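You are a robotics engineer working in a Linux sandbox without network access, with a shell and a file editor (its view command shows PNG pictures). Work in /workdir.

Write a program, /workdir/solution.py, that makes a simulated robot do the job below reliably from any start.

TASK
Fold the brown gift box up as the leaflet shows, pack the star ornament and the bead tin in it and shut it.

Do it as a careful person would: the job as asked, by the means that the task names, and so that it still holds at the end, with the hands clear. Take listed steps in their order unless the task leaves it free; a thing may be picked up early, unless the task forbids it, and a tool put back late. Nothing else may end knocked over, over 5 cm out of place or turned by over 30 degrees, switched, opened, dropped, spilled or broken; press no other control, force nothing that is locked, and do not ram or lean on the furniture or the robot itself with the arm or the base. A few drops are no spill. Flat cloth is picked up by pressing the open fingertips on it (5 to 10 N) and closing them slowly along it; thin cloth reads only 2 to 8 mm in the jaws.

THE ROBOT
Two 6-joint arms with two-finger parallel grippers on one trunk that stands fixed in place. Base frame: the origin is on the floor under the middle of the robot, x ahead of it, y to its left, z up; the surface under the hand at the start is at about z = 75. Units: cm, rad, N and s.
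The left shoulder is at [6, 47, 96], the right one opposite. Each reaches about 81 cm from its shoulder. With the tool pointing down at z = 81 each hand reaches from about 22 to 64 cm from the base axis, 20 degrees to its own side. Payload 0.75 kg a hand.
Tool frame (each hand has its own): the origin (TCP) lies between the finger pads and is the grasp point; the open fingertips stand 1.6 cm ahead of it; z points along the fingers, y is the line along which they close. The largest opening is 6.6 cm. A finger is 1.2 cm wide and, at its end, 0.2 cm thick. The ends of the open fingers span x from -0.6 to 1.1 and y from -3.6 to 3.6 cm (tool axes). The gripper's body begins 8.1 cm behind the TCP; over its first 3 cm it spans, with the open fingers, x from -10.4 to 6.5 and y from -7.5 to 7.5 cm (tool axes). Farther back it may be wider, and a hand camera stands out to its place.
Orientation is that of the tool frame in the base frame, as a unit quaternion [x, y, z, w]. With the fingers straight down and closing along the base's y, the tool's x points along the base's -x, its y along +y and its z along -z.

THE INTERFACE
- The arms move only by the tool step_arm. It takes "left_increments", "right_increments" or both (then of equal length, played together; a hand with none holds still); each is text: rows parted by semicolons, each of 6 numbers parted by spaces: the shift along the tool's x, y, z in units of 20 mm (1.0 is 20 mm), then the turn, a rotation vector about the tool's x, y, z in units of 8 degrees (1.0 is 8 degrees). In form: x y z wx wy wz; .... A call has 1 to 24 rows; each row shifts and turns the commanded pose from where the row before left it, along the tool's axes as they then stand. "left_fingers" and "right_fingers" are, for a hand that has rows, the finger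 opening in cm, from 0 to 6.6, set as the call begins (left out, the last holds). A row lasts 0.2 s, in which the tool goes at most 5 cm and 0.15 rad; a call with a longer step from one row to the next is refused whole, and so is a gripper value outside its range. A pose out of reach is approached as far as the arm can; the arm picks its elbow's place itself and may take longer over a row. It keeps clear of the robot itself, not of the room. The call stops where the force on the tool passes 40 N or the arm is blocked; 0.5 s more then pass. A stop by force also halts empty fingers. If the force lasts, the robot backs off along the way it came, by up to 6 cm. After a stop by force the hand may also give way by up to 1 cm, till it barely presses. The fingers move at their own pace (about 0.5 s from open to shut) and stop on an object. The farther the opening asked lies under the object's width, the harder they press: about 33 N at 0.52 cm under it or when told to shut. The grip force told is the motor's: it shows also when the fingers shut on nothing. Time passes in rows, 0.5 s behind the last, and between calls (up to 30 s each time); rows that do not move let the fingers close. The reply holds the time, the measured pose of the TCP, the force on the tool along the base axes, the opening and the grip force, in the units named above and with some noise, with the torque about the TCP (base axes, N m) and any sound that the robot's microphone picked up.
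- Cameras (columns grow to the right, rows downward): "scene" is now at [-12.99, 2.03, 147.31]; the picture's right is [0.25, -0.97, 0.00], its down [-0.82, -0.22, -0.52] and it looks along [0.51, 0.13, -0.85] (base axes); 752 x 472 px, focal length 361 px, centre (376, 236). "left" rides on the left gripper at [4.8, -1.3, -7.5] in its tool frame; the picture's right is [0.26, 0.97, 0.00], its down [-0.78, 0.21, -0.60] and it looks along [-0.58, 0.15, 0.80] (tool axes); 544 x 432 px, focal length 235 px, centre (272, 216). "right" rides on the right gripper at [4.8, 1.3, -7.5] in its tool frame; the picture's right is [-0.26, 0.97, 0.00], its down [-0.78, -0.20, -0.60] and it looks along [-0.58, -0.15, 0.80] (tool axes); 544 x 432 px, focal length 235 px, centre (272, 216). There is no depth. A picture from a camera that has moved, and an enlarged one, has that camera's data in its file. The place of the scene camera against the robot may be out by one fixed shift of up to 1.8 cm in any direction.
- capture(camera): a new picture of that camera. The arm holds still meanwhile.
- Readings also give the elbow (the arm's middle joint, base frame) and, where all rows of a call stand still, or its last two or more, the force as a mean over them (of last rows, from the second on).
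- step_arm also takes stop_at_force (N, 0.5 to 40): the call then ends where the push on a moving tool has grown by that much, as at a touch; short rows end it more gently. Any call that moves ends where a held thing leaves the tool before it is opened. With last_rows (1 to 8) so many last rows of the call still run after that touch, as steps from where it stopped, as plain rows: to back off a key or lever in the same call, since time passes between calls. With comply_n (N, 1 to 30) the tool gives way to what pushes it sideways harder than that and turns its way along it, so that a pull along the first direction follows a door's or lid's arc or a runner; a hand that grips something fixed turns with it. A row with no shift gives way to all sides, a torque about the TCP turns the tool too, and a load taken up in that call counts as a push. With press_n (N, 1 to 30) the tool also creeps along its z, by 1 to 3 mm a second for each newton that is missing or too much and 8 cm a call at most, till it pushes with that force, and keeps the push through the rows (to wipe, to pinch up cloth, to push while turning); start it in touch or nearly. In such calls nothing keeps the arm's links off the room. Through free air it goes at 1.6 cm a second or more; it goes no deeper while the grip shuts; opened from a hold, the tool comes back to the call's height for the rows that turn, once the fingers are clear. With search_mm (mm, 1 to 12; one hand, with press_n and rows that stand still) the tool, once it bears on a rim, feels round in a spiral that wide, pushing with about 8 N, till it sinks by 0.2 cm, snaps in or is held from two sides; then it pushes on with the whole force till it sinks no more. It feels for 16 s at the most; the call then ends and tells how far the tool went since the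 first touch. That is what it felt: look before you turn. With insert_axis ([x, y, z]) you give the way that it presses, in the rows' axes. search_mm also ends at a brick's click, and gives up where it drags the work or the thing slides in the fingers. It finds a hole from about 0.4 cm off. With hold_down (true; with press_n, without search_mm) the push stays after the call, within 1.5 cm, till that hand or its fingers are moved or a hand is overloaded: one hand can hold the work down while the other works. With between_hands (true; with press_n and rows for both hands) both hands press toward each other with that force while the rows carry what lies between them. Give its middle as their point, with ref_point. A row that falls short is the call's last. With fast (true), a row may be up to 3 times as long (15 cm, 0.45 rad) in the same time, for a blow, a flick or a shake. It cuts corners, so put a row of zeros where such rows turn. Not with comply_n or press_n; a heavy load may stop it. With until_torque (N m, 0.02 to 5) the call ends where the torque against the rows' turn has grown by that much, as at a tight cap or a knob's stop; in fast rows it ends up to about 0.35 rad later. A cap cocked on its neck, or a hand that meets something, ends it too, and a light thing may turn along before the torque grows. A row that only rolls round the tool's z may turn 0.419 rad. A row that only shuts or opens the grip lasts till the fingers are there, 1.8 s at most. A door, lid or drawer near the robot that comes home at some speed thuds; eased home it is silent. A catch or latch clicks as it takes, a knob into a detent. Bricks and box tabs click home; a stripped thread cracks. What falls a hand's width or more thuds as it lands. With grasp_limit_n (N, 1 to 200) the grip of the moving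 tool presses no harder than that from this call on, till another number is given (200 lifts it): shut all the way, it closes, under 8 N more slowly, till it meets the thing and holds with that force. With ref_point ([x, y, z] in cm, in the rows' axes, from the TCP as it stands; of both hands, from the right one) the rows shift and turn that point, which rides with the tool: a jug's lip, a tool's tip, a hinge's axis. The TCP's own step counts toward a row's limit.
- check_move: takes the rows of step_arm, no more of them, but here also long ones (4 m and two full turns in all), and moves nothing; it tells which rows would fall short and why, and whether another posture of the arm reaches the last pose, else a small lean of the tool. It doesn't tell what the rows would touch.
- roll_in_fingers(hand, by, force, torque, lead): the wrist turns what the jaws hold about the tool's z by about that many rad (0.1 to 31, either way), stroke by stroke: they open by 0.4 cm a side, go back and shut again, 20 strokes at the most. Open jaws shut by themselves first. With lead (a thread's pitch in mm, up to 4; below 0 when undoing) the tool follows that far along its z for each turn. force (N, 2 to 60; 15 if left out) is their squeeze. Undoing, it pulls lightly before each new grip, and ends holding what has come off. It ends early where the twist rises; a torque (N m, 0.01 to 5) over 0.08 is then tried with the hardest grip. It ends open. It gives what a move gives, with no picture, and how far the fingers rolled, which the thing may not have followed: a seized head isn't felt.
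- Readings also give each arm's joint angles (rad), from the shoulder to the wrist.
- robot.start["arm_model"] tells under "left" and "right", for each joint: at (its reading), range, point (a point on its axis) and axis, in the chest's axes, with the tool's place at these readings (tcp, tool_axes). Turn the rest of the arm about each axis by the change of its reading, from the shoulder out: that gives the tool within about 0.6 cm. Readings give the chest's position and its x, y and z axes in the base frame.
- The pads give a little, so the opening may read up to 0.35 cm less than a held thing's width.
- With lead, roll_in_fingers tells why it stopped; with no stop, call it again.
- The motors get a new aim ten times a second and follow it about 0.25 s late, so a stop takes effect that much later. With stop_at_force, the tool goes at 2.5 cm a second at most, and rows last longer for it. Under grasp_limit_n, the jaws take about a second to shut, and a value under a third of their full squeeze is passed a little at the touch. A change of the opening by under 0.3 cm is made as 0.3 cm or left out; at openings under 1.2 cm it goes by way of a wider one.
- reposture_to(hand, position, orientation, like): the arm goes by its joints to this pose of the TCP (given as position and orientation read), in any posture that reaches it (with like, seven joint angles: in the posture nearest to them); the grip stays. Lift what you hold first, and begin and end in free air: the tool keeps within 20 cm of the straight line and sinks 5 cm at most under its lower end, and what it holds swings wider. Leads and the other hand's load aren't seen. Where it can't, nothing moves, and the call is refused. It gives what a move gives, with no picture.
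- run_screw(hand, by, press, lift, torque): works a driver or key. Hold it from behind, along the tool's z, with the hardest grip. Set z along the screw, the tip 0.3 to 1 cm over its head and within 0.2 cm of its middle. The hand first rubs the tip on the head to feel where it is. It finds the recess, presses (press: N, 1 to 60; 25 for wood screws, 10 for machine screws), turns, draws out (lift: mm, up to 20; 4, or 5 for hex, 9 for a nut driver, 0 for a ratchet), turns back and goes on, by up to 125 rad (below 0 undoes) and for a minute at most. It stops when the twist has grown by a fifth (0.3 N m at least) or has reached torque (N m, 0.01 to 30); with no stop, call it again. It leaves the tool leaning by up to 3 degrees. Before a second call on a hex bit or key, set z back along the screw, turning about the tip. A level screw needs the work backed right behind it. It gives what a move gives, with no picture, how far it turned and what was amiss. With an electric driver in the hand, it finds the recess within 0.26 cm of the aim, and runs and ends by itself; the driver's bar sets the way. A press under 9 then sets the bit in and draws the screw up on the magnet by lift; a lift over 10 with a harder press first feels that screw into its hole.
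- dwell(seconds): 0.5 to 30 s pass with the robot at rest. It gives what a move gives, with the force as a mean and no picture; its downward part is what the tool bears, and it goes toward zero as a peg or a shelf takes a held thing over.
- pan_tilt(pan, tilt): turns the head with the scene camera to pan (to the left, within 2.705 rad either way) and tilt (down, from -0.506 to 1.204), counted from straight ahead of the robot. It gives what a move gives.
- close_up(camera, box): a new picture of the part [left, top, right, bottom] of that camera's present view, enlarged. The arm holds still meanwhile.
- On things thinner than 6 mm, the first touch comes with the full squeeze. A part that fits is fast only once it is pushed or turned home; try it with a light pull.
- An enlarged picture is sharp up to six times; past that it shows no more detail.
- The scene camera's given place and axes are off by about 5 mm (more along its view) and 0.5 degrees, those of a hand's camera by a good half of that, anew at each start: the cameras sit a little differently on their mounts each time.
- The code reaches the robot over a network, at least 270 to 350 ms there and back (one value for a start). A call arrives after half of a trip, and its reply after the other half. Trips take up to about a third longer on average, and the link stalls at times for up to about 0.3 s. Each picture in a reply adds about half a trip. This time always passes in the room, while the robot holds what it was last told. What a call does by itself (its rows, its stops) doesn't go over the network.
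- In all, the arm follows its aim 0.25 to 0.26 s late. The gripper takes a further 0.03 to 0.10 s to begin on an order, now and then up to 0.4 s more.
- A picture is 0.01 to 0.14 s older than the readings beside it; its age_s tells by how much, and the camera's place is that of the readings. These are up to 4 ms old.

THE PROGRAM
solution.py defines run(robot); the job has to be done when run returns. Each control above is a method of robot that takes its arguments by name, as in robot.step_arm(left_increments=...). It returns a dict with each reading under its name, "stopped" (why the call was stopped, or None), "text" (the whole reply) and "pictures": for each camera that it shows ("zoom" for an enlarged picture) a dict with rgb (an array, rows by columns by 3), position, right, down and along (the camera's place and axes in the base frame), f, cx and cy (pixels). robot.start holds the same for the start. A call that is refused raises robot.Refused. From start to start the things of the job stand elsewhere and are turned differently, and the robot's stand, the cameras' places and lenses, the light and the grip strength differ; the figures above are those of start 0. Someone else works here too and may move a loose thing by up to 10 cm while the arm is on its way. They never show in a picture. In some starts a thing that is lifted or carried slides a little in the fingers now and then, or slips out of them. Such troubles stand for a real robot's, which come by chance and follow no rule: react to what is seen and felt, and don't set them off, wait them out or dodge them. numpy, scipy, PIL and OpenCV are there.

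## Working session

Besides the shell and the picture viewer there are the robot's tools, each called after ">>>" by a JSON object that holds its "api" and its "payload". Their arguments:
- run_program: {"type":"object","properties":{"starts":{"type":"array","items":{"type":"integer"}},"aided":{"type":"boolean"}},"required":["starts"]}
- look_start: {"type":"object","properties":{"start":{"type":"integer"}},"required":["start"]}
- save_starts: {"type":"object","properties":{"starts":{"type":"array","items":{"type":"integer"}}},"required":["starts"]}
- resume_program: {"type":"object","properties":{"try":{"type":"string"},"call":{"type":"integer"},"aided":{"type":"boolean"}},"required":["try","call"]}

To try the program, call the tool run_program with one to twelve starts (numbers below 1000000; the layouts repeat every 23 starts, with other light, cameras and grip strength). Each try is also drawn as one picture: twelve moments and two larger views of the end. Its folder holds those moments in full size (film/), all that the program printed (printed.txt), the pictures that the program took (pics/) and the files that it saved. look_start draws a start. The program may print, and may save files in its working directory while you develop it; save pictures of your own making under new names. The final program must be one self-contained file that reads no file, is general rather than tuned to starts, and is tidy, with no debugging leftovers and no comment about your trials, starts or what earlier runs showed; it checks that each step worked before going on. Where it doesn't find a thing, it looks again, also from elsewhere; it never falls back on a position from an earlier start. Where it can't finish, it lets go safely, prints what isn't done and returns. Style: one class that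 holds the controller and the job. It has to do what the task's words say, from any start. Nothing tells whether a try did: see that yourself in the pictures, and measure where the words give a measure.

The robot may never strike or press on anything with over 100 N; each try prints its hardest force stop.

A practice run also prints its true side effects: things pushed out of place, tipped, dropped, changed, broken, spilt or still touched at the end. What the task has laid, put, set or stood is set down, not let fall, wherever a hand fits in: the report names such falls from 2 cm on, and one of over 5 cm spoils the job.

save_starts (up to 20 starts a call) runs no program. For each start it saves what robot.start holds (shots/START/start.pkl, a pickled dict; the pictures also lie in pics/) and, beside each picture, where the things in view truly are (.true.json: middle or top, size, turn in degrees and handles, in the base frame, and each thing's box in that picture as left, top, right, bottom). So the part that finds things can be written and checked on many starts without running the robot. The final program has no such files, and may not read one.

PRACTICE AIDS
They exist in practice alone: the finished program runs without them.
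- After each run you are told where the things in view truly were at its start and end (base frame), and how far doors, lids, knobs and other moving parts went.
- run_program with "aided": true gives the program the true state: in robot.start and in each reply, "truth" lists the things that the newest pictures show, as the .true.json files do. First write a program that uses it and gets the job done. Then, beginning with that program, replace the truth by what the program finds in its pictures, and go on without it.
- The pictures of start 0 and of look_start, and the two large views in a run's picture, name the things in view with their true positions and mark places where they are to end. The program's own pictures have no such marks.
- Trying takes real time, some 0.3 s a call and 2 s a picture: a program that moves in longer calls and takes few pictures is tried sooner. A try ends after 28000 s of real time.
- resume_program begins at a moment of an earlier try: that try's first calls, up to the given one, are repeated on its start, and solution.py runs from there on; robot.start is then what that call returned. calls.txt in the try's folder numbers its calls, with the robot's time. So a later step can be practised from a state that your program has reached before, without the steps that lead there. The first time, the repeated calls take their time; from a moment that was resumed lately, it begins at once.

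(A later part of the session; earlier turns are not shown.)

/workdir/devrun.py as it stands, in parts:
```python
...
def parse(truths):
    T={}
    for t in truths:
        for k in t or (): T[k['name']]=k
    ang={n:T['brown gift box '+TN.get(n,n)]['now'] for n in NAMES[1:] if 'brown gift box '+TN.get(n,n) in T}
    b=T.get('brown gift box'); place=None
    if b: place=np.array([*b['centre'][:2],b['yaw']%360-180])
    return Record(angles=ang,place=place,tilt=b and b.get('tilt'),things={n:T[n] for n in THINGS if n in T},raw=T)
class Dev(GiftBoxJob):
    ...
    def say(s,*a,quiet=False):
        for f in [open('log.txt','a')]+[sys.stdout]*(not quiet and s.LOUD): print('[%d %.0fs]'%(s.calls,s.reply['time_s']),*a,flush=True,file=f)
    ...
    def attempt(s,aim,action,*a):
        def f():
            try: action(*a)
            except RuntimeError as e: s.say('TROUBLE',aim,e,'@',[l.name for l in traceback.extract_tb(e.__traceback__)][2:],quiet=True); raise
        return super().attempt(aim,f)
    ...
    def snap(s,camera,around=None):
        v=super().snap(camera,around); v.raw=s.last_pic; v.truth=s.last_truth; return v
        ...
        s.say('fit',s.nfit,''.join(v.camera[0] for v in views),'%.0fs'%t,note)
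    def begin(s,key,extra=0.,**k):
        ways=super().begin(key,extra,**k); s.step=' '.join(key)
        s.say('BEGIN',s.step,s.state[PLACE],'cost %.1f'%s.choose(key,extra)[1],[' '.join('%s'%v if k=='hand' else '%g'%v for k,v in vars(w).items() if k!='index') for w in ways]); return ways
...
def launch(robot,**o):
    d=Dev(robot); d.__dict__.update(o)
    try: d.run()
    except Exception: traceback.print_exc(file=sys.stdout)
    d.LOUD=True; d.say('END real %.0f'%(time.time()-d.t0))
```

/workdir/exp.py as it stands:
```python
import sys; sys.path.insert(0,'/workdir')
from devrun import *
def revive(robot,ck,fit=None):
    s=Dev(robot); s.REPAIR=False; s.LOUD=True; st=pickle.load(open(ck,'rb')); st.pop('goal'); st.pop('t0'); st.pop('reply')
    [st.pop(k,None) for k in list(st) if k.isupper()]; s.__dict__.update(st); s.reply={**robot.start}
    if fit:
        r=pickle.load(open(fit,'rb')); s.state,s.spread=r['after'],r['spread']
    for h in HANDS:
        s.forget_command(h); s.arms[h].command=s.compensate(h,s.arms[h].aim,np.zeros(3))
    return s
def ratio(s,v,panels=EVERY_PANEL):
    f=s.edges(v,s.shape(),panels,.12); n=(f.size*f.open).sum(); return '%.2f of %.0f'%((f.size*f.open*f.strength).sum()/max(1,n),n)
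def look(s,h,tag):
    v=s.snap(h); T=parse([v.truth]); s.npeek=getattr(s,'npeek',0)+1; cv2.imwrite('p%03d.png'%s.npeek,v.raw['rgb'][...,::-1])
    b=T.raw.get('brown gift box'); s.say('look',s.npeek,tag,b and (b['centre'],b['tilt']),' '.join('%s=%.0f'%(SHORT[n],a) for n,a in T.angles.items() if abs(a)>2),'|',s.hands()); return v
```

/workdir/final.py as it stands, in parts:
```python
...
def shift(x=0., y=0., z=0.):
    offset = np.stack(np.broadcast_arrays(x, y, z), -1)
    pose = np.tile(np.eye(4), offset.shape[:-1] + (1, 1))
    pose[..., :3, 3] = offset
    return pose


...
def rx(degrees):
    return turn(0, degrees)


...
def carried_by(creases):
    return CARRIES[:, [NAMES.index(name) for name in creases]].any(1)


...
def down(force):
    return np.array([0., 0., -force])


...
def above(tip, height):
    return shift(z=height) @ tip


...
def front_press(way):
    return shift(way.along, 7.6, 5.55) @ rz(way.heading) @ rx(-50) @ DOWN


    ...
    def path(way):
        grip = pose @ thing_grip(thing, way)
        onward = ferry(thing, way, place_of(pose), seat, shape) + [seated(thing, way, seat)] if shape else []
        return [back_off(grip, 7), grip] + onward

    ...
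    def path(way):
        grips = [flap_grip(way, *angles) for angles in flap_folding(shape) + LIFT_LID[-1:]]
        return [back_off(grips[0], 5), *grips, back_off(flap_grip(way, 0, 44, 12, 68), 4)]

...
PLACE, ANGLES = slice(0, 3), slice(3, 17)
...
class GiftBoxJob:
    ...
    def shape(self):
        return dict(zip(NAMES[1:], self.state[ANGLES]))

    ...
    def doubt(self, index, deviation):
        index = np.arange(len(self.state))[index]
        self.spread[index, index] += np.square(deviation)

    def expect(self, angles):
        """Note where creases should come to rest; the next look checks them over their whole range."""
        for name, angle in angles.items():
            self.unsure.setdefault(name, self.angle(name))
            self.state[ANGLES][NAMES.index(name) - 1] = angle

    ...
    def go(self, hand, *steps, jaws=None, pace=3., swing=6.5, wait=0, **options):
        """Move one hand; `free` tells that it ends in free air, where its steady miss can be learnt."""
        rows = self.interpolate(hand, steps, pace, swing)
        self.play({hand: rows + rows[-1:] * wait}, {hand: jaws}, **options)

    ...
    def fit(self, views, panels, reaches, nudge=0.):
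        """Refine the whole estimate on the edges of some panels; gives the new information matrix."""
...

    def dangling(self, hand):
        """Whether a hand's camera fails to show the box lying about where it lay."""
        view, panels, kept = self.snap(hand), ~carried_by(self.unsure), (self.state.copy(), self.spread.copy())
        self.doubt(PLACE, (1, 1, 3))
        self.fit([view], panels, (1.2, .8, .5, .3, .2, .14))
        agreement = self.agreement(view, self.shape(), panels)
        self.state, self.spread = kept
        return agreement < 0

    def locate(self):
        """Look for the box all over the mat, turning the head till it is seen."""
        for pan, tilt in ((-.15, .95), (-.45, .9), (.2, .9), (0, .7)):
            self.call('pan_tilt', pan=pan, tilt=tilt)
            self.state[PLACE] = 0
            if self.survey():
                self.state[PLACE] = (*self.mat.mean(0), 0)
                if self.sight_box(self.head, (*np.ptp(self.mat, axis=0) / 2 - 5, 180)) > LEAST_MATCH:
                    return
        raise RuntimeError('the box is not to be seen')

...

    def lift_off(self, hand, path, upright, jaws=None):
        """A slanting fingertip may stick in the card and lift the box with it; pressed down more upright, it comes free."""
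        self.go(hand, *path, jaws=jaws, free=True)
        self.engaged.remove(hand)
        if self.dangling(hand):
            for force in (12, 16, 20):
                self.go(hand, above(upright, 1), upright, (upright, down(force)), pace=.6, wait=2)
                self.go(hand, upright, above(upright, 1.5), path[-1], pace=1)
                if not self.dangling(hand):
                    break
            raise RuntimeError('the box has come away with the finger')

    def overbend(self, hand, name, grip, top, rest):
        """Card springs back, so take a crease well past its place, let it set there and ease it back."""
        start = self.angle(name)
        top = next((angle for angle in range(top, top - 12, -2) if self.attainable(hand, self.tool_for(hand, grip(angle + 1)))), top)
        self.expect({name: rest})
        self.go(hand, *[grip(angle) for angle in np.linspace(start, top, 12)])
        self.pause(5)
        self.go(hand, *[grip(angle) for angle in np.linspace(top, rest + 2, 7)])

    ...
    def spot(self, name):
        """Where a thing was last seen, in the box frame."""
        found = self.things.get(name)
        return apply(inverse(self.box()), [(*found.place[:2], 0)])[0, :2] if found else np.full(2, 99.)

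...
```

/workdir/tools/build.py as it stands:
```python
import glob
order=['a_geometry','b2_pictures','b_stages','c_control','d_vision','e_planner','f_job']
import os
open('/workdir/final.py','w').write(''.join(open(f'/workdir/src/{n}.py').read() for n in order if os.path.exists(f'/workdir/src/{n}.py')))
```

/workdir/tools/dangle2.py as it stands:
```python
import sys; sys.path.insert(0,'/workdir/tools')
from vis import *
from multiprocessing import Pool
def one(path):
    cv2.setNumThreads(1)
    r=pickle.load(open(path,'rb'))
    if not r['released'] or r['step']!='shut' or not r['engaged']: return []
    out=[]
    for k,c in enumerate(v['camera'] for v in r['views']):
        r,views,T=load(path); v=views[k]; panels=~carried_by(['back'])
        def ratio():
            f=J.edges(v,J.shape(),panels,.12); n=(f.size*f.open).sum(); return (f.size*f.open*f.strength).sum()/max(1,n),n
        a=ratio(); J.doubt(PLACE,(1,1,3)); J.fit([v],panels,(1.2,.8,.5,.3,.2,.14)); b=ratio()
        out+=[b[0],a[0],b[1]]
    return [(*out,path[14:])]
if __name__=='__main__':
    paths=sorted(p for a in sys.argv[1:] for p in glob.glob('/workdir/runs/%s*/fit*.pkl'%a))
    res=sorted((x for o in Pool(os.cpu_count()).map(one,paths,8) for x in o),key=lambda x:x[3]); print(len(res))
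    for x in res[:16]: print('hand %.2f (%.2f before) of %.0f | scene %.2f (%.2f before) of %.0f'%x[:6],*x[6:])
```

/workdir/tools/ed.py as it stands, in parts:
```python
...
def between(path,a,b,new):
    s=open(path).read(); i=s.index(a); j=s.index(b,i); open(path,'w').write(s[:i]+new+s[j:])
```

View /workdir/m.png

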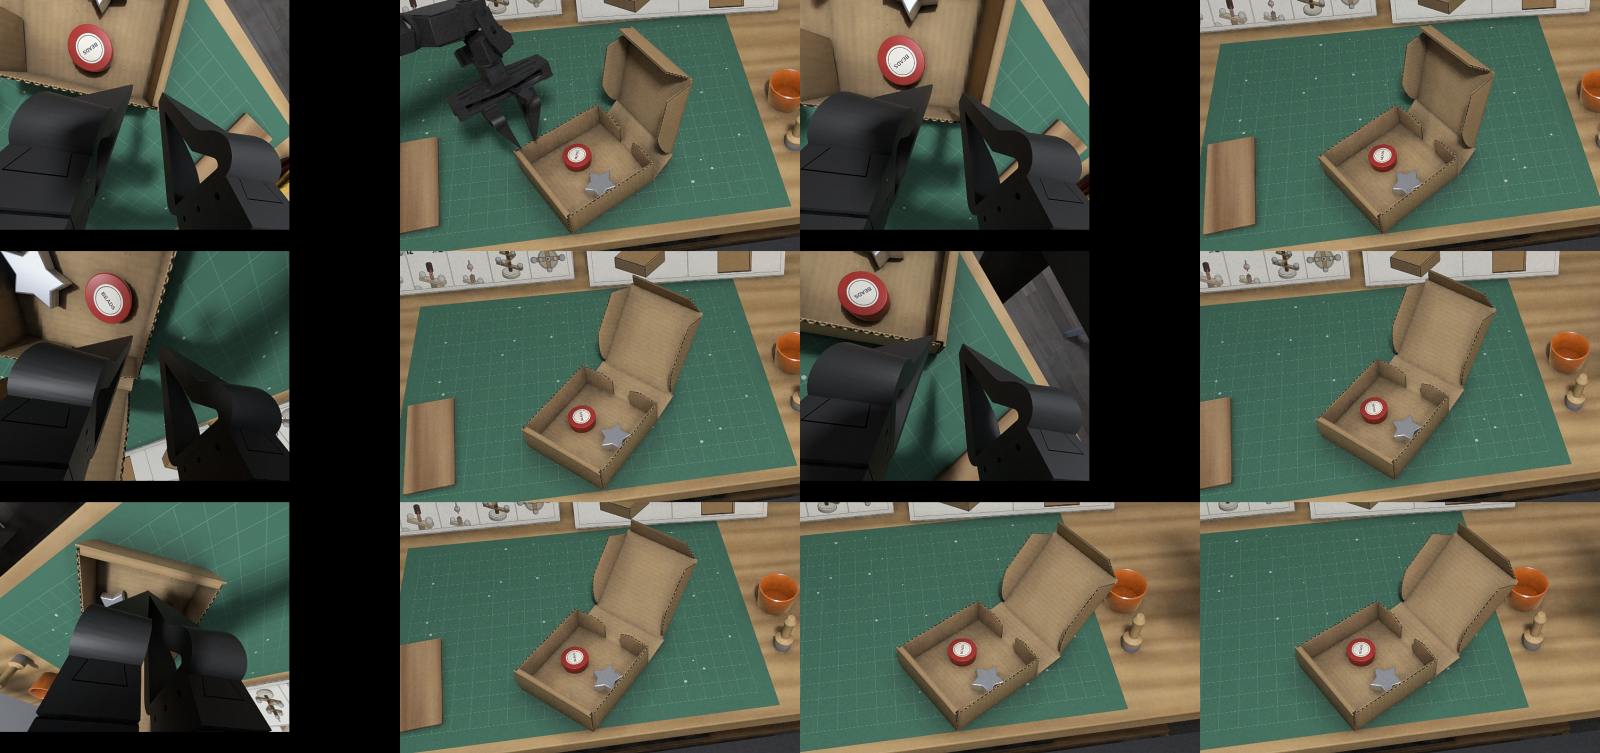

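```bash
cd /workdir; python - <<'E'
import sys; sys.path.insert(0,'/workdir/tools'); from ed import *
between(D,'    def dangling(self','    def locate(self):','''    def shows_lying(self, camera):
        """Whether a new picture shows the box lying about where it lay; the estimate stays as it is."""
        view, panels, kept = self.snap(camera), ~carried_by(self.unsure), (self.state.copy(), self.spread.copy())
        self.doubt(PLACE, (1, 1, 3))
        self.fit([view], panels, (1.2, .8, .5, .3, .2, .14))
        agreement = self.agreement(view, self.shape(), panels)
        self.state, self.spread = kept
        return agreement > 0

''')
between(F,'    def lift_off(self','    def overbend(self,','''    def lift_off(self, hand, path, upright, jaws=None):
        """A slanting fingertip may stick in the card and lift the box with it; pressed down more upright, it comes free."""
        def free():
            return self.shows_lying(hand) or self.shows_lying('scene')

        self.go(hand, *path, jaws=jaws, free=True)
        self.engaged.remove(hand)
        if not free():
            for force in (12, 16, 20):
                self.go(hand, above(upright, 1), upright, (upright, down(force)), pace=.6, wait=2)
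                self.go(hand, upright, above(upright, 1.5), path[-1], pace=1)
                if free():
                    break
            raise RuntimeError('the box has come away with the finger')

''')
sub('/workdir/devrun.py','''    def begin(s,key''','''    FORCE=0
    def shows_lying(s,camera):
        old=s.agreement; got=[]
        def spy(view,shape,panels,par=.3):
            a,b=old(view,shape,panels,0),old(view,shape,panels,1); got.append('%.2f of %.0f'%(a/max(1,a-b),a-b)); return old(view,shape,panels,par)
        s.agreement=spy
        try: r=super().shows_lying(camera)
        finally: del s.agreement
        if s.step=='shut' and camera!='scene' and r and not s.FORCE: s.shows_lying('scene')
        b=parse([s.last_truth]); s.say('lying',s.step,camera,r,*got,b.place,b.tilt)
        if s.step=='shut' and s.FORCE: s.FORCE-=1; return False
        return r
    def begin(s,key''')
E
python tools/build.py; cat > solution.py <<'E'
import sys; sys.path.insert(0,'/workdir')
from exp import *
def run(robot):
    s=revive(robot,'/workdir/runs/083_start131/ck771.pkl','/workdir/runs/083_start131/fit087.pkl')
    h='left'; s.arms[h].flip=0; s.arms['right'].flip=0; s.engaged=['right',h]; way=Record(hand=h,along=0,lean=0,heading=0,spin=-60,flip=0)
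    s.unsure={}; s.expect(dict(back=90,lid=55)); spot=front_press(way)
    s.attempt('x',s.lift_off,h,(shift(0,3.7,3)@spot,),spot@rx(-18))
E
```

```text
(no output)
```

>>> {"api": "resume_program", "payload": {"try": "083_start131", "call": 801, "aided": true}}

```text
start 131: the program ran to its end; ended at 1797 s after 3 calls; force stops 0; side effects: gift box roll is still touched; gift box lid is still touched; picture: runs/093_start131/film.png
truly, at the start (base frame, cm): brown gift box middle [50.5, -13.9, 75.1], turned -178.0 degrees; star ornament middle [44.9, 14.8, 76.4], turned -86.0 degrees; brown gift box inside top [50.5, -14.1, 75.3], turned -178.0 degrees; bead tin middle [54.1, 13.9, 76.4], turned -96.0 degrees; brown gift box right side middle [40.3, -14.3, 75.1], turned to -0.0 degrees (shut 90.0, open 0.0); brown gift box right front ear middle [39.9, -3.6, 75.1], turned to -0.0 degrees (shut 90.0, open 0.0); brown gift box right back ear middle [40.8, -25.0, 75.1], turned to 0.0 degrees (shut 90.0, open 0.0); brown gift box front wall middle [50.1, -3.2, 75.1], turned to -0.0 degrees (shut 90.0, open 0.0); brown gift box wall top middle [50.0, -0.3, 75.1], turned to -0.0 degrees (shut 90.0, open 0.0); brown gift box inner wall middle [49.9, 2.6, 75.1], turned to 0.0 degrees (shut 90.0, open 0.0); brown gift box back wall middle [51.0, -24.6, 75.1], turned to -0.0 degrees (shut 90.0, open 0.0); brown gift box right lid wing middle [42.2, -35.5, 75.1], turned to 0.0 degrees (shut 90.0, open 0.0)
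truly, at the end (base frame, cm): brown gift box middle [42.7, 2.8, 76.8], turned -179.0 degrees; star ornament middle [38.9, 2.5, 77.8], turned -46.0 degrees; brown gift box inside top [42.7, 2.6, 76.9], turned -179.0 degrees; bead tin middle [45.8, 2.7, 77.8], turned -125.0 degrees; brown gift box wall top middle [42.6, 9.4, 83.4], turned to 90.2 degrees (shut 90.0, open 0.0); brown gift box front wall middle [42.6, 10.3, 81.0], turned to 89.5 degrees (shut 90.0, open 0.0); brown gift box inner wall middle [42.6, 9.6, 80.9], turned to 89.0 degrees (shut 90.0, open 0.0); brown gift box back wall middle [42.9, -6.5, 77.4], turned to 72.3 degrees (shut 90.0, open 0.0); brown gift box right front ear middle [37.8, 9.8, 80.9], turned to 89.6 degrees (shut 90.0, open 0.0); brown gift box lid middle [42.9, -6.9, 87.2], turned to 35.9 degrees (shut 90.0, open 0.0); brown gift box right back ear middle [38.1, -5.6, 77.7], turned to 88.6 degrees (shut 90.0, open 0.0); brown gift box left back ear middle [47.7, -5.4, 77.8], turned to 88.4 degrees (shut 90.0, open 0.0); brown gift box right lid wing middle [35.7, -5.0, 87.3], turned to 91.7 degrees (shut 90.0, open 0.0); brown gift box left lid wing middle [50.1, -4.7, 87.3], turned to 88.1 degrees (shut 90.0, open 0.0); ornament board middle [49.6, 14.4, 75.3], turned -96.0 degrees; brown gift box left side middle [50.4, 2.4, 79.4], turned to 89.4 degrees (shut 90.0, open 0.0)
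truly, parts that move: brown gift box right side turns from 90 (shut) to 0 (open) degrees: -0 at the start, -0 to 90 on the way, 90 at the end; brown gift box right front ear turns from 90 (shut) to 0 (open) degrees: -0 at the start, -0 to 89.6 on the way, 89.6 at the end; brown gift box right back ear turns from 90 (shut) to 0 (open) degrees: 0 at the start, 0 to 88.7 on the way, 88.6 at the end; brown gift box front wall turns from 90 (shut) to 0 (open) degrees: -0 at the start, -0 to 89.5 on the way, 89.5 at the end; brown gift box wall top turns from 90 (shut) to 0 (open) degrees: -0 at the start, -0 to 90.2 on the way, 90.2 at the end; brown gift box inner wall turns from 90 (shut) to 0 (open) degrees: 0 at the start, 0 to 89 on the way, 89 at the end; brown gift box back wall turns from 90 (shut) to 0 (open) degrees: -0 at the start, -0 to 74 on the way, 72.3 at the end; brown gift box right lid wing turns from 90 (shut) to 0 (open) degrees: 0 at the start, 0 to 91.7 on the way, 91.7 at the end
[773 1796s] lying seat bead tin left False 0.14 of 37 [42.7  2.8  1. ] 12
[774 1796s] lying seat bead tin scene True 0.39 of 79 [42.7  2.8  1. ] 12
```

```bash
cd /workdir; python - <<'E'
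import sys; sys.path.insert(0,'/workdir/tools'); from ed import *
sub(D,"def shows_lying(self, camera):","def shows_lying(self, camera, reach):")
sub(D,"shows the box lying about where it lay;","shows the box lying within about `reach` of where it lay;")
sub(D,"self.fit([view], panels, (1.2, .8, .5, .3, .2, .14))","self.fit([view], panels, np.geomspace(reach, .14, 6))")
sub(F,"self.shows_lying(hand) or self.shows_lying('scene')","self.shows_lying(hand, 1.2) or self.shows_lying('scene', .25)")
sub('/workdir/devrun.py',"def shows_lying(s,camera):","def shows_lying(s,camera,reach):")
sub('/workdir/devrun.py',"super().shows_lying(camera)","super().shows_lying(camera,reach)")
sub('/workdir/devrun.py',"s.shows_lying('scene')","s.shows_lying('scene',.25)")
E
python tools/build.py; sed -i 's/(1.2,.8,.5,.3,.2,.14))/np.geomspace(.25 if c=="scene" else 1.2,.14,6))/' tools/dangle2.py; python tools/dangle2.py 077 079 082 083 090 | head -8
```

```text
36
hand 0.29 (0.03 before) of 40 | scene 0.05 (0.05 before) of 97 079_start85/fit091.pkl
hand 0.09 (0.06 before) of 36 | scene 0.09 (0.07 before) of 92 083_start131/fit088.pkl
hand 0.42 (0.03 before) of 49 | scene 0.13 (0.12 before) of 77 079_start85/fit082.pkl
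hand 0.65 (0.36 before) of 28 | scene 0.48 (0.46 before) of 96 077_start47/fit088.pkl
hand 0.68 (0.56 before) of 28 | scene 0.51 (0.46 before) of 76 077_start49/fit082.pkl
hand 0.70 (0.57 before) of 35 | scene 0.54 (0.48 before) of 87 082_start95/fit070.pkl
hand 0.60 (0.56 before) of 29 | scene 0.55 (0.52 before) of 113 083_start115/fit073.pkl
```

>>> {"api": "resume_program", "payload": {"try": "083_start131", "call": 801, "aided": true}}

```text
start 131: the program ran to its end; ended at 1804 s after 6 calls; force stops 0; side effects: gift box lid is still touched; picture: runs/094_start131/film.png
truly, at the start (base frame, cm): brown gift box middle [50.5, -13.9, 75.1], turned -178.0 degrees; star ornament middle [44.9, 14.8, 76.4], turned -86.0 degrees; brown gift box inside top [50.5, -14.1, 75.3], turned -178.0 degrees; bead tin middle [54.1, 13.9, 76.4], turned -96.0 degrees; brown gift box right side middle [40.3, -14.3, 75.1], turned to -0.0 degrees (shut 90.0, open 0.0); brown gift box right front ear middle [39.9, -3.6, 75.1], turned to -0.0 degrees (shut 90.0, open 0.0); brown gift box right back ear middle [40.8, -25.0, 75.1], turned to 0.0 degrees (shut 90.0, open 0.0); brown gift box front wall middle [50.1, -3.2, 75.1], turned to -0.0 degrees (shut 90.0, open 0.0); brown gift box wall top middle [50.0, -0.3, 75.1], turned to -0.0 degrees (shut 90.0, open 0.0); brown gift box inner wall middle [49.9, 2.6, 75.1], turned to 0.0 degrees (shut 90.0, open 0.0); brown gift box back wall middle [51.0, -24.6, 75.1], turned to -0.0 degrees (shut 90.0, open 0.0); brown gift box right lid wing middle [42.2, -35.5, 75.1], turned to 0.0 degrees (shut 90.0, open 0.0)
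truly, at the end (base frame, cm): brown gift box middle [43.1, 0.3, 75.1], turned -179.0 degrees; star ornament middle [39.2, 0.0, 76.1], turned -47.0 degrees; brown gift box inside top [43.1, 0.1, 75.3], turned -179.0 degrees; bead tin middle [46.2, 0.1, 76.1], turned -125.0 degrees; brown gift box back wall middle [43.2, -8.2, 77.7], turned to 81.1 degrees (shut 90.0, open 0.0); brown gift box wall top middle [43.0, 8.2, 80.3], turned to 90.0 degrees (shut 90.0, open 0.0); brown gift box right back ear middle [38.4, -7.6, 77.7], turned to 89.1 degrees (shut 90.0, open 0.0); brown gift box left back ear middle [48.0, -7.5, 77.7], turned to 89.0 degrees (shut 90.0, open 0.0); brown gift box front wall middle [43.0, 8.5, 77.7], turned to 89.4 degrees (shut 90.0, open 0.0); brown gift box inner wall middle [43.0, 7.8, 77.7], turned to 89.2 degrees (shut 90.0, open 0.0); brown gift box lid middle [43.1, -4.8, 86.8], turned to 38.8 degrees (shut 90.0, open 0.0); brown gift box right front ear middle [38.2, 8.1, 77.7], turned to 89.6 degrees (shut 90.0, open 0.0); brown gift box right lid wing middle [36.0, -3.0, 86.1], turned to 91.7 degrees (shut 90.0, open 0.0); brown gift box left lid wing middle [50.4, -2.9, 86.1], turned to 88.1 degrees (shut 90.0, open 0.0); brown gift box lid flap middle [43.1, 1.1, 93.1], turned to 69.2 degrees (shut 90.0, open 0.0); ornament board middle [49.6, 14.4, 75.3], turned -96.0 degrees
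truly, parts that move: brown gift box right side turns from 90 (shut) to 0 (open) degrees: -0 at the start, -0 to 90 on the way, 90 at the end; brown gift box right front ear turns from 90 (shut) to 0 (open) degrees: -0 at the start, -0 to 89.6 on the way, 89.6 at the end; brown gift box right back ear turns from 90 (shut) to 0 (open) degrees: 0 at the start, 0 to 89.1 on the way, 89.1 at the end; brown gift box front wall turns from 90 (shut) to 0 (open) degrees: -0 at the start, -0 to 89.5 on the way, 89.4 at the end; brown gift box wall top turns from 90 (shut) to 0 (open) degrees: -0 at the start, -0 to 90.2 on the way, 90 at the end; brown gift box inner wall turns from 90 (shut) to 0 (open) degrees: 0 at the start, 0 to 89.2 on the way, 89.2 at the end; brown gift box back wall turns from 90 (shut) to 0 (open) degrees: -0 at the start, -0 to 81.2 on the way, 81.1 at the end; brown gift box right lid wing turns from 90 (shut) to 0 (open) degrees: 0 at the start, 0 to 91.7 on the way, 91.7 at the end
[773 1796s] lying seat bead tin left False 0.14 of 37 [42.8  2.8  1. ] 12
[774 1796s] lying seat bead tin scene False 0.15 of 79 [42.7  2.8  1. ] 12
[777 1803s] lying seat bead tin left True 0.35 of 42 [43.1  0.3  1. ] 0
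Trying to x: the box has come away with the finger.
```

```bash
cd /workdir; cat > solution.py <<'E'
import sys; sys.path.insert(0,'/workdir')
from devrun import launch
def run(robot): launch(robot,REPAIR=False,FORCE=2)
E
cat tools/sum.py
```

```text
"""sum.py runprefix : per start, attempts per goal, troubles and gross estimate errors"""
import sys,glob,re
for d in sorted(glob.glob('/workdir/runs/%s*'%sys.argv[1])):
    try: L=open(d+'/log.txt').read().split('\n')
    except FileNotFoundError: continue
    seq=[]; out=[]
    for l in L:
        m=re.search(r'GOAL (.*) lack (-?\d+)',l)
        if m:
            g=''.join(w[0] if w in('right','left') else w[:5]+'' for w in m[1].split() if w not in('fold','the','in','up','and','it','of','wall','roll'))
            if seq and seq[-1][0]==g: seq[-1][1].append(m[2])
            else: seq.append([g,[m[2]]])
        if 'TROUBLE' in l or 'TEXT' in l and 'click' not in l and 'held thing' not in l: out.append(re.sub(r"[\[\]']",'',l)[:150])
        if ' fit ' in l and 'perr' in l:
            e=[x for x in re.findall(r'(\w+)=(-?\d+)\(([+-]\d+)\)',l) if abs(int(x[2]))>9 and x[0] not in('top','inner')]
            p=[float(x) for x in re.search(r'perr \[(.*?)\]',l)[1].split()]
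            if e or max(abs(p[0]),abs(p[1]))>1.2 or abs(p[2])>3: out.append(re.sub(' +',' ',l)[:150])
    print('==',d.split('/')[-1],L[-2][:40],'hauls',sum('haul' in l for l in L)); print('  ',' '.join(g+('(%s)'%','.join(k) if len(k)>1 else '') for g,k in seq if len(k)>1 or seq[-1][0]==g))
    for o in out[:int(sys.argv[2]) if len(sys.argv)>2 else 10]: print('    ',o)
```

>>> {"api": "run_program", "payload": {"starts": [231,232,234,235,236,241,242,243,244,245,246,247], "aided": true}}

```text
start 231: the program ran to its end; ended at 2092 s after 967 calls; force stops 0; side effects: none; picture: runs/095_start231/film.png
truly, at the start (base frame, cm): brown gift box middle [50.9, -16.5, 75.1], turned -176.0 degrees; star ornament middle [41.8, 10.1, 76.4], turned -79.0 degrees; brown gift box inside top [50.9, -16.6, 75.3], turned -176.0 degrees; bead tin middle [51.1, 10.3, 76.4], turned -89.0 degrees; brown gift box right side middle [40.7, -17.1, 75.1], turned to -0.0 degrees (shut 90.0, open 0.0); brown gift box right front ear middle [40.0, -6.4, 75.1], turned to -0.0 degrees (shut 90.0, open 0.0); brown gift box right back ear middle [41.4, -27.8, 75.1], turned to 0.0 degrees (shut 90.0, open 0.0); brown gift box front wall middle [50.2, -5.7, 75.1], turned to -0.0 degrees (shut 90.0, open 0.0); brown gift box wall top middle [50.0, -2.9, 75.1], turned to -0.0 degrees (shut 90.0, open 0.0); ornament board middle [46.6, 10.2, 75.3], turned -89.0 degrees; brown gift box inner wall middle [49.8, 0.0, 75.1], turned to 0.0 degrees (shut 90.0, open 0.0); folded yellow t-shirt middle [45.0, 26.5, 78.1], turned -89.0 degrees; brown gift box back wall middle [51.6, -27.2, 75.1], turned to -0.0 degrees (shut 90.0, open 0.0); folded red t-shirt middle [46.0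, 26.9, 76.0], turned -91.0 degrees; brown gift box right lid wing middle [43.2, -38.3, 75.1], turned to 0.0 degrees (shut 90.0, open 0.0); brown gift box left side middle [61.1, -15.8, 75.1], turned to -0.0 degrees (shut 90.0, open 0.0)
truly, at the end (base frame, cm): brown gift box middle [39.9, -6.9, 75.1], turned -173.0 degrees; brown gift box inside top [39.9, -7.1, 75.3], turned -173.0 degrees; paint dabber middle [44.0, -54.5, 78.9], turned 90.0 degrees; folded yellow t-shirt middle [45.0, 26.5, 78.1], turned -89.0 degrees; folded red t-shirt middle [46.0, 26.9, 76.0], turned -91.0 degrees; brown gift box right back ear middle [36.2, -15.3, 77.7], turned to 89.5 degrees (shut 90.0, open 0.0); brown gift box back wall middle [41.0, -15.1, 77.7], turned to 87.5 degrees (shut 90.0, open 0.0); orange beaker middle [54.0, -56.0, 77.3], turned 90.0 degrees; brown gift box right lid wing middle [32.8, -8.3, 78.2], turned to 88.7 degrees (shut 90.0, open 0.0); brown gift box right side middle [32.3, -7.9, 77.7], turned to 89.9 degrees (shut 90.0, open 0.0); brown gift box lid middle [40.0, -7.6, 80.2], turned to 92.7 degrees (shut 90.0, open 0.0)
truly, parts that move: brown gift box right side turns from 90 (shut) to 0 (open) degrees: -0 at the start, -0 to 138.3 on the way, 89.9 at the end; brown gift box right front ear turns from 90 (shut) to 0 (open) degrees: -0 at the start, -5.1 to 143 on the way, 89.6 at the end; brown gift box right back ear turns from 90 (shut) to 0 (open) degrees: 0 at the start, -5.3 to 147.5 on the way, 89.5 at the end; brown gift box front wall turns from 90 (shut) to 0 (open) degrees: -0 at the start, -2 to 90.6 on the way, 89.4 at the end; brown gift box wall top turns from 90 (shut) to 0 (open) degrees: -0 at the start, -0.1 to 92.7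 on the way, 90.5 at the end; brown gift box inner wall turns from 90 (shut) to 0 (open) degrees: 0 at the start, -1.1 to 129.8 on the way, 88.7 at the end; brown gift box back wall turns from 90 (shut) to 0 (open) degrees: -0 at the start, -1.6 to 90.5 on the way, 87.5 at the end; brown gift box right lid wing turns from 90 (shut) to 0 (open) degrees: 0 at the start, 0 to 151.7 on the way, 88.7 at the end
Trying to fold the front up and roll it in: the tabs have not clicked.
Trying to fold the front up and roll it in: the tabs have not clicked.
Trying to shut the lid: the box has come away with the finger.
The box is folded, packed and shut.
[967 2091s] END real 1697

start 232: the program ran to its end; ended at 1708 s after 798 calls; force stops 0; side effects: none; picture: runs/095_start232/film.png
truly, at the start (base frame, cm): brown gift box middle [44.9, -12.9, 75.1], turned -170.0 degrees; star ornament middle [35.8, 12.6, 76.4], turned -78.0 degrees; brown gift box inside top [45.0, -13.1, 75.3], turned -170.0 degrees; bead tin middle [45.1, 12.9, 76.4], turned -88.0 degrees; brown gift box right back ear middle [36.6, -25.1, 75.1], turned to 0.0 degrees (shut 90.0, open 0.0); brown gift box right side middle [34.8, -14.6, 75.1], turned to -0.0 degrees (shut 90.0, open 0.0); ornament board middle [40.6, 12.8, 75.3], turned -88.0 degrees; brown gift box back wall middle [46.7, -23.5, 75.1], turned to -0.0 degrees (shut 90.0, open 0.0); folded yellow t-shirt middle [40.0, 31.5, 78.1], turned -89.0 degrees; brown gift box right lid wing middle [39.4, -35.4, 75.1], turned to 0.0 degrees (shut 90.0, open 0.0); brown gift box inner wall middle [42.2, 3.4, 75.1], turned to 0.0 degrees (shut 90.0, open 0.0); brown gift box lid middle [48.4, -33.5, 75.1], turned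 to 0.0 degrees (shut 90.0, open 0.0); brown gift box wall top middle [42.7, 0.5, 75.1], turned to -0.0 degrees (shut 90.0, open 0.0); folded red t-shirt middle [41.0, 32.0, 76.0], turned -91.0 degrees; brown gift box right front ear middle [33.1, -4.0, 75.1], turned to -0.0 degrees (shut 90.0, open 0.0); brown gift box front wall middle [43.1, -2.3, 75.1], turned to -0.0 degrees (shut 90.0, open 0.0)
truly, at the end (base frame, cm): brown gift box middle [38.3, -5.5, 75.1], turned -171.0 degrees; brown gift box inside top [38.3, -5.7, 75.3], turned -171.0 degrees; paint dabber middle [39.0, -49.5, 78.9], turned 90.0 degrees; folded yellow t-shirt middle [40.0, 31.5, 78.1], turned -89.0 degrees; folded red t-shirt middle [41.0, 32.0, 76.0], turned -91.0 degrees; orange beaker middle [49.0, -51.0, 77.3], turned 90.0 degrees; brown gift box right back ear middle [34.8, -14.1, 77.7], turned to 89.4 degrees (shut 90.0, open 0.0); brown gift box back wall middle [39.6, -13.7, 77.7], turned to 87.6 degrees (shut 90.0, open 0.0); ornament board middle [40.6, 12.8, 75.3], turned -88.0 degrees; brown gift box right lid wing middle [31.1, -7.1, 78.1], turned to 87.9 degrees (shut 90.0, open 0.0); brown gift box right side middle [30.7, -6.8, 77.7], turned to 89.5 degrees (shut 90.0, open 0.0); brown gift box lid middle [38.4, -6.2, 80.1], turned to 93.4 degrees (shut 90.0, open 0.0)
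truly, parts that move: brown gift box right back ear turns from 90 (shut) to 0 (open) degrees: 0 at the start, -3.3 to 147.7 on the way, 89.4 at the end; brown gift box right side turns from 90 (shut) to 0 (open) degrees: -0 at the start, -0 to 137 on the way, 89.5 at the end; brown gift box back wall turns from 90 (shut) to 0 (open) degrees: -0 at the start, -2.7 to 90.5 on the way, 87.6 at the end; brown gift box right lid wing turns from 90 (shut) to 0 (open) degrees: 0 at the start, 0 to 152.3 on the way, 87.9 at the end; brown gift box inner wall turns from 90 (shut) to 0 (open) degrees: 0 at the start, 0 to 135.4 on the way, 89.6 at the end; brown gift box lid turns from 90 (shut) to 0 (open) degrees: 0 at the start, -0.9 to 93.4 on the way, 93.4 at the end; brown gift box wall top turns from 90 (shut) to 0 (open) degrees: -0 at the start, -0.1 to 95 on the way, 89.6 at the end; brown gift box right front ear turns from 90 (shut) to 0 (open) degrees: -0 at the start, -3.2 to 144.8 on the way, 89.6 at the end
Trying to shut the lid: the box has come away with the finger.
The box is folded, packed and shut.
[798 1707s] END real 1445

start 234: the program ran to its end; ended at 1615 s after 733 calls; force stops 0; side effects: none; picture: runs/095_start234/film.png
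truly, at the start (base frame, cm): brown gift box middle [43.4, -6.1, 75.1], turned 166.0 degrees; star ornament middle [37.6, 19.4, 76.4], turned -81.0 degrees; brown gift box inside top [43.4, -6.3, 75.3], turned 166.0 degrees; bead tin middle [46.8, 19.3, 76.4], turned -91.0 degrees; brown gift box right back ear middle [30.9, -14.0, 75.1], turned to 0.0 degrees (shut 90.0, open 0.0); brown gift box right side middle [33.5, -3.7, 75.1], turned to -0.0 degrees (shut 90.0, open 0.0); brown gift box back wall middle [40.8, -16.5, 75.1], turned to -0.0 degrees (shut 90.0, open 0.0); brown gift box right lid wing middle [29.4, -24.5, 75.1], turned to 0.0 degrees (shut 90.0, open 0.0); brown gift box lid middle [38.4, -26.4, 75.1], turned to 0.0 degrees (shut 90.0, open 0.0); ornament board middle [42.3, 19.3, 75.3], turned -91.0 degrees; folded yellow t-shirt middle [40.0, 36.5, 78.1], turned -89.0 degrees; brown gift box left back ear middle [50.7, -19.0, 75.1], turned to 0.0 degrees (shut 90.0, open 0.0); brown gift box right front ear middle [36.1, 6.8, 75.1], turned to -0.0 degrees (shut 90.0, open 0.0); folded red t-shirt middle [41.0, 36.9, 76.0], turned -91.0 degrees; brown gift box left side middle [53.3, -8.6, 75.1], turned to -0.0 degrees (shut 90.0, open 0.0); brown gift box front wall middle [46.0, 4.3, 75.1], turned to -0.0 degrees (shut 90.0, open 0.0)
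truly, at the end (base frame, cm): brown gift box middle [39.5, -1.4, 75.1], turned -171.0 degrees; brown gift box inside top [39.5, -1.6, 75.3], turned -171.0 degrees; paint dabber middle [39.0, -44.5, 78.9], turned 90.0 degrees; folded yellow t-shirt middle [40.0, 36.5, 78.1], turned -89.0 degrees; folded red t-shirt middle [41.0, 36.9, 76.0], turned -91.0 degrees; orange beaker middle [49.0, -46.0, 77.3], turned 90.0 degrees; ornament board middle [42.3, 19.3, 75.3], turned -91.0 degrees; brown gift box right back ear middle [36.0, -9.9, 77.7], turned to 89.4 degrees (shut 90.0, open 0.0); brown gift box back wall middle [40.8, -9.6, 77.7], turned to 87.5 degrees (shut 90.0, open 0.0); brown gift box wall top middle [38.3, 6.4, 80.2], turned to 91.8 degrees (shut 90.0, open 0.0)
truly, parts that move: brown gift box right back ear turns from 90 (shut) to 0 (open) degrees: 0 at the start, -2.4 to 147.2 on the way, 89.4 at the end; brown gift box right side turns from 90 (shut) to 0 (open) degrees: -0 at the start, -0 to 136.3 on the way, 89.5 at the end; brown gift box back wall turns from 90 (shut) to 0 (open) degrees: -0 at the start, -1.7 to 90.5 on the way, 87.5 at the end; brown gift box right lid wing turns from 90 (shut) to 0 (open) degrees: 0 at the start, 0 to 153 on the way, 90.6 at the end; brown gift box lid turns from 90 (shut) to 0 (open) degrees: 0 at the start, -0.7 to 92.8 on the way, 92.8 at the end; brown gift box left back ear turns from 90 (shut) to 0 (open) degrees: 0 at the start, -0.7 to 147.3 on the way, 89.4 at the end; brown gift box right front ear turns from 90 (shut) to 0 (open) degrees: -0 at the start, -2.3 to 143.4 on the way, 89.6 at the end; brown gift box left side turns from 90 (shut) to 0 (open) degrees: -0 at the start, -0 to 134.4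 on the way, 89.5 at the end
Trying to shut the lid: the box has come away with the finger.
The box is folded, packed and shut.
[733 1614s] END real 1406

start 235: the program ran to its end; ended at 1948 s after 878 calls; force stops 0; side effects: none; picture: runs/095_start235/film.png
truly, at the start (base frame, cm): brown gift box middle [45.4, -0.1, 75.1], turned 172.0 degrees; star ornament middle [35.3, 29.1, 76.4], turned -75.0 degrees; brown gift box inside top [45.4, -0.2, 75.3], turned 172.0 degrees; bead tin middle [44.5, 30.0, 76.4], turned -85.0 degrees; brown gift box right side middle [35.3, 1.4, 75.1], turned to -0.0 degrees (shut 90.0, open 0.0); brown gift box right back ear middle [33.7, -9.1, 75.1], turned to 0.0 degrees (shut 90.0, open 0.0); brown gift box right front ear middle [36.9, 12.1, 75.1], turned to -0.0 degrees (shut 90.0, open 0.0); brown gift box back wall middle [43.8, -10.7, 75.1], turned to -0.0 degrees (shut 90.0, open 0.0); brown gift box front wall middle [47.0, 10.5, 75.1], turned to -0.0 degrees (shut 90.0, open 0.0); brown gift box wall top middle [47.4, 13.4, 75.1], turned to -0.0 degrees (shut 90.0, open 0.0); brown gift box right lid wing middle [33.2, -19.8, 75.1], turned to 0.0 degrees (shut 90.0, open 0.0); brown gift box left side middle [55.5, -1.6, 75.1], turned to -0.0 degrees (shut 90.0, open 0.0); brown gift box inner wall middle [47.8, 16.2, 75.1], turned to 0.0 degrees (shut 90.0, open 0.0); brown gift box lid middle [42.3, -20.8, 75.1], turned to 0.0 degrees (shut 90.0, open 0.0); brown gift box left back ear middle [53.9, -12.1, 75.1], turned to 0.0 degrees (shut 90.0, open 0.0); folded yellow t-shirt middle [40.0, 46.5, 78.1], turned -89.0 degrees
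truly, at the end (base frame, cm): brown gift box middle [43.8, 6.8, 75.1], turned 172.0 degrees; brown gift box inside top [43.7, 6.6, 75.3], turned 172.0 degrees; folded yellow t-shirt middle [40.0, 46.5, 78.1], turned -89.0 degrees; paint dabber middle [39.0, -34.5, 78.9], turned 90.0 degrees; folded red t-shirt middle [41.0, 46.9, 76.0], turned -91.0 degrees; ornament board middle [40.0, 29.6, 75.3], turned -85.0 degrees; orange beaker middle [49.0, -36.0, 77.3], turned 90.0 degrees; brown gift box wall top middle [44.9, 14.6, 80.3], turned to 89.7 degrees (shut 90.0, open 0.0); brown gift box front wall middle [44.9, 14.9, 77.7], turned to 89.4 degrees (shut 90.0, open 0.0); brown gift box inner wall middle [44.8, 14.2, 77.7], turned to 89.5 degrees (shut 90.0, open 0.0); brown gift box lid flap middle [44.8, 13.7, 78.1], turned to 87.0 degrees (shut 90.0, open 0.0); brown gift box right side middle [36.2, 7.9, 77.7], turned to 89.4 degrees (shut 90.0, open 0.0); brown gift box right lid wing middle [36.5, 7.4, 78.3], turned to 88.2 degrees (shut 90.0, open 0.0)
truly, parts that move: brown gift box right side turns from 90 (shut) to 0 (open) degrees: -0 at the start, -0 to 138.4 on the way, 89.4 at the end; brown gift box right back ear turns from 90 (shut) to 0 (open) degrees: 0 at the start, -5.4 to 148.3 on the way, 89.4 at the end; brown gift box right front ear turns from 90 (shut) to 0 (open) degrees: -0 at the start, -5.2 to 147.8 on the way, 89.6 at the end; brown gift box back wall turns from 90 (shut) to 0 (open) degrees: -0 at the start, -1.6 to 90.5 on the way, 87.5 at the end; brown gift box front wall turns from 90 (shut) to 0 (open) degrees: -0 at the start, -0.8 to 90.6 on the way, 89.4 at the end; brown gift box wall top turns from 90 (shut) to 0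 (open) degrees: -0 at the start, -0.1 to 94.8 on the way, 89.7 at the end; brown gift box right lid wing turns from 90 (shut) to 0 (open) degrees: 0 at the start, 0 to 150.9 on the way, 88.2 at the end; brown gift box left side turns from 90 (shut) to 0 (open) degrees: -0 at the start, -0 to 139.9 on the way, 90.3 at the end
Trying to shut the lid: the box has come away with the finger.
The box is folded, packed and shut.
[878 1948s] END real 1593

start 236: the program ran to its end; ended at 2080 s after 970 calls; force stops 0; side effects: none; picture: runs/095_start236/film.png
truly, at the start (base frame, cm): brown gift box middle [48.7, -2.9, 75.1], turned -167.0 degrees; star ornament middle [44.7, 24.5, 76.4], turned -78.0 degrees; brown gift box inside top [48.7, -3.1, 75.3], turned -167.0 degrees; bead tin middle [54.0, 24.9, 76.4], turned -88.0 degrees; folded yellow t-shirt middle [45.0, 41.5, 78.1], turned -89.0 degrees; brown gift box right side middle [38.7, -5.2, 75.1], turned to -0.0 degrees (shut 90.0, open 0.0); ornament board middle [49.5, 24.7, 75.3], turned -88.0 degrees; folded red t-shirt middle [46.0, 41.9, 76.0], turned -91.0 degrees; brown gift box right front ear middle [36.3, 5.2, 75.1], turned to -0.0 degrees (shut 90.0, open 0.0); brown gift box right back ear middle [41.2, -15.6, 75.1], turned to 0.0 degrees (shut 90.0, open 0.0); brown gift box inner wall middle [44.9, 13.1, 75.1], turned to 0.0 degrees (shut 90.0, open 0.0); brown gift box wall top middle [45.6, 10.4, 75.1], turned to -0.0 degrees (shut 90.0, open 0.0); brown gift box front wall middle [46.2, 7.5, 75.1], turned to -0.0 degrees (shut 90.0, open 0.0); brown gift box back wall middle [51.1, -13.4, 75.1], turned to -0.0 degrees (shut 90.0, open 0.0); brown gift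 box right lid wing middle [44.6, -25.7, 75.1], turned to 0.0 degrees (shut 90.0, open 0.0); brown gift box left front ear middle [56.2, 9.9, 75.1], turned to -0.0 degrees (shut 90.0, open 0.0)
truly, at the end (base frame, cm): brown gift box middle [42.1, 3.2, 75.1], turned -164.0 degrees; brown gift box inside top [42.1, 3.0, 75.3], turned -164.0 degrees; paint dabber middle [44.0, -39.5, 78.9], turned 90.0 degrees; folded yellow t-shirt middle [45.0, 41.5, 78.1], turned -89.0 degrees; folded red t-shirt middle [46.0, 41.9, 76.0], turned -91.0 degrees; orange beaker middle [54.0, -41.0, 77.3], turned 90.0 degrees; ornament board middle [49.5, 24.7, 75.3], turned -88.0 degrees; brown gift box wall top middle [40.0, 10.7, 80.2], turned to 90.7 degrees (shut 90.0, open 0.0); brown gift box right front ear middle [35.4, 9.4, 77.7], turned to 89.6 degrees (shut 90.0, open 0.0); brown gift box front wall middle [39.9, 11.0, 77.7], turned to 89.4 degrees (shut 90.0, open 0.0); brown gift box inner wall middle [40.1, 10.3, 77.7], turned to 88.5 degrees (shut 90.0, open 0.0); brown gift box lid flap middle [40.2, 9.9, 78.1], turned to 87.1 degrees (shut 90.0, open 0.0)
truly, parts that move: brown gift box right side turns from 90 (shut) to 0 (open) degrees: -0 at the start, -0 to 136.7 on the way, 89.5 at the end; brown gift box right front ear turns from 90 (shut) to 0 (open) degrees: -0 at the start, -2.9 to 147.8 on the way, 89.6 at the end; brown gift box right back ear turns from 90 (shut) to 0 (open) degrees: 0 at the start, -3 to 147.5 on the way, 89.4 at the end; brown gift box inner wall turns from 90 (shut) to 0 (open) degrees: 0 at the start, 0 to 137.9 on the way, 88.5 at the end; brown gift box wall top turns from 90 (shut) to 0 (open) degrees: -0 at the start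, -0.1 to 94.9 on the way, 90.7 at the end; brown gift box front wall turns from 90 (shut) to 0 (open) degrees: -0 at the start, -2.4 to 90.7 on the way, 89.4 at the end; brown gift box back wall turns from 90 (shut) to 0 (open) degrees: -0 at the start, -1.4 to 90.5 on the way, 87.5 at the end; brown gift box right lid wing turns from 90 (shut) to 0 (open) degrees: 0 at the start, 0 to 153.7 on the way, 88.5 at the end
Trying to shut the lid: the box has come away with the finger.
Trying to shut the lid: the flap has caught on the front wall.
The box is folded, packed and shut.
[970 2080s] END real 1713

start 241: the program ran to its end; ended at 1792 s after 858 calls; force stops 0; side effects: none; picture: runs/095_start241/film.png
truly, at the start (base frame, cm): brown gift box middle [44.2, -23.8, 75.1], turned -158.0 degrees; star ornament middle [44.8, 4.0, 76.4], turned -87.0 degrees; brown gift box inside top [44.2, -23.9, 75.3], turned -158.0 degrees; bead tin middle [54.0, 2.8, 76.4], turned -97.0 degrees; folded yellow t-shirt middle [40.0, 21.5, 78.1], turned -89.0 degrees; brown gift box right front ear middle [30.7, -17.7, 75.1], turned to -0.0 degrees (shut 90.0, open 0.0); brown gift box right side middle [34.7, -27.6, 75.1], turned to -0.0 degrees (shut 90.0, open 0.0); brown gift box front wall middle [40.1, -13.8, 75.1], turned to -0.0 degrees (shut 90.0, open 0.0); ornament board middle [49.6, 3.4, 75.3], turned -97.0 degrees; brown gift box inner wall middle [38.0, -8.5, 75.1], turned to 0.0 degrees (shut 90.0, open 0.0); folded red t-shirt middle [41.0, 21.9, 76.0], turned -91.0 degrees; brown gift box wall top middle [39.0, -11.2, 75.1], turned to -0.0 degrees (shut 90.0, open 0.0); brown gift box right back ear middle [38.8, -37.5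, 75.1], turned to 0.0 degrees (shut 90.0, open 0.0); brown gift box left front ear middle [49.6, -10.0, 75.1], turned to -0.0 degrees (shut 90.0, open 0.0); brown gift box back wall middle [48.2, -33.7, 75.1], turned to -0.0 degrees (shut 90.0, open 0.0); brown gift box left side middle [53.6, -19.9, 75.1], turned to -0.0 degrees (shut 90.0, open 0.0)
truly, at the end (base frame, cm): brown gift box middle [34.0, -9.9, 75.1], turned 180.0 degrees; brown gift box inside top [34.0, -10.1, 75.3], turned 180.0 degrees; paint dabber middle [39.0, -59.5, 78.9], turned 90.0 degrees; folded yellow t-shirt middle [40.0, 21.5, 78.1], turned -89.0 degrees; brown gift box right back ear middle [29.3, -17.8, 77.7], turned to 89.5 degrees (shut 90.0, open 0.0); brown gift box back wall middle [34.0, -18.2, 77.7], turned to 87.5 degrees (shut 90.0, open 0.0); folded red t-shirt middle [41.0, 21.9, 76.0], turned -91.0 degrees; brown gift box lid middle [34.0, -10.7, 80.2], turned to 92.8 degrees (shut 90.0, open 0.0); orange beaker middle [49.0, -61.0, 77.3], turned 90.0 degrees; brown gift box right lid wing middle [26.8, -10.3, 78.2], turned to 88.6 degrees (shut 90.0, open 0.0); brown gift box right side middle [26.4, -9.9, 77.7], turned to 90.5 degrees (shut 90.0, open 0.0); brown gift box left lid wing middle [41.3, -10.4, 78.2], turned to 89.4 degrees (shut 90.0, open 0.0)
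truly, parts that move: brown gift box right front ear turns from 90 (shut) to 0 (open) degrees: -0 at the start, -2.6 to 146.2 on the way, 89.6 at the end; brown gift box right side turns from 90 (shut) to 0 (open) degrees: -0 at the start, -0 to 136.5 on the way, 90.5 at the end; brown gift box front wall turns from 90 (shut) to 0 (open) degrees: -0 at the start, -1.4 to 90.6 on the way, 89.4 at the end; brown gift box inner wall turns from 90 (shut) to 0 (open) degrees: 0 at the start, -1.1 to 126.4 on the way, 89.1 at the end; brown gift box wall top turns from 90 (shut) to 0 (open) degrees: -0 at the start, -0.1 to 92.2 on the way, 90.1 at the end; brown gift box right back ear turns from 90 (shut) to 0 (open) degrees: 0 at the start, -2.7 to 148.4 on the way, 89.5 at the end; brown gift box left front ear turns from 90 (shut) to 0 (open) degrees: -0 at the start, -1.9 to 142.7 on the way, 89.6 at the end; brown gift box back wall turns from 90 (shut) to 0 (open) degrees: -0 at the start, -1.8 to 90.5 on the way, 87.5 at the end
Trying to shut the lid: the box has come away with the finger.
The box is folded, packed and shut.
[858 1791s] END real 1470

start 242: the program ran to its end; ended at 1927 s after 902 calls; force stops 0; side effects: none; picture: runs/095_start242/film.png
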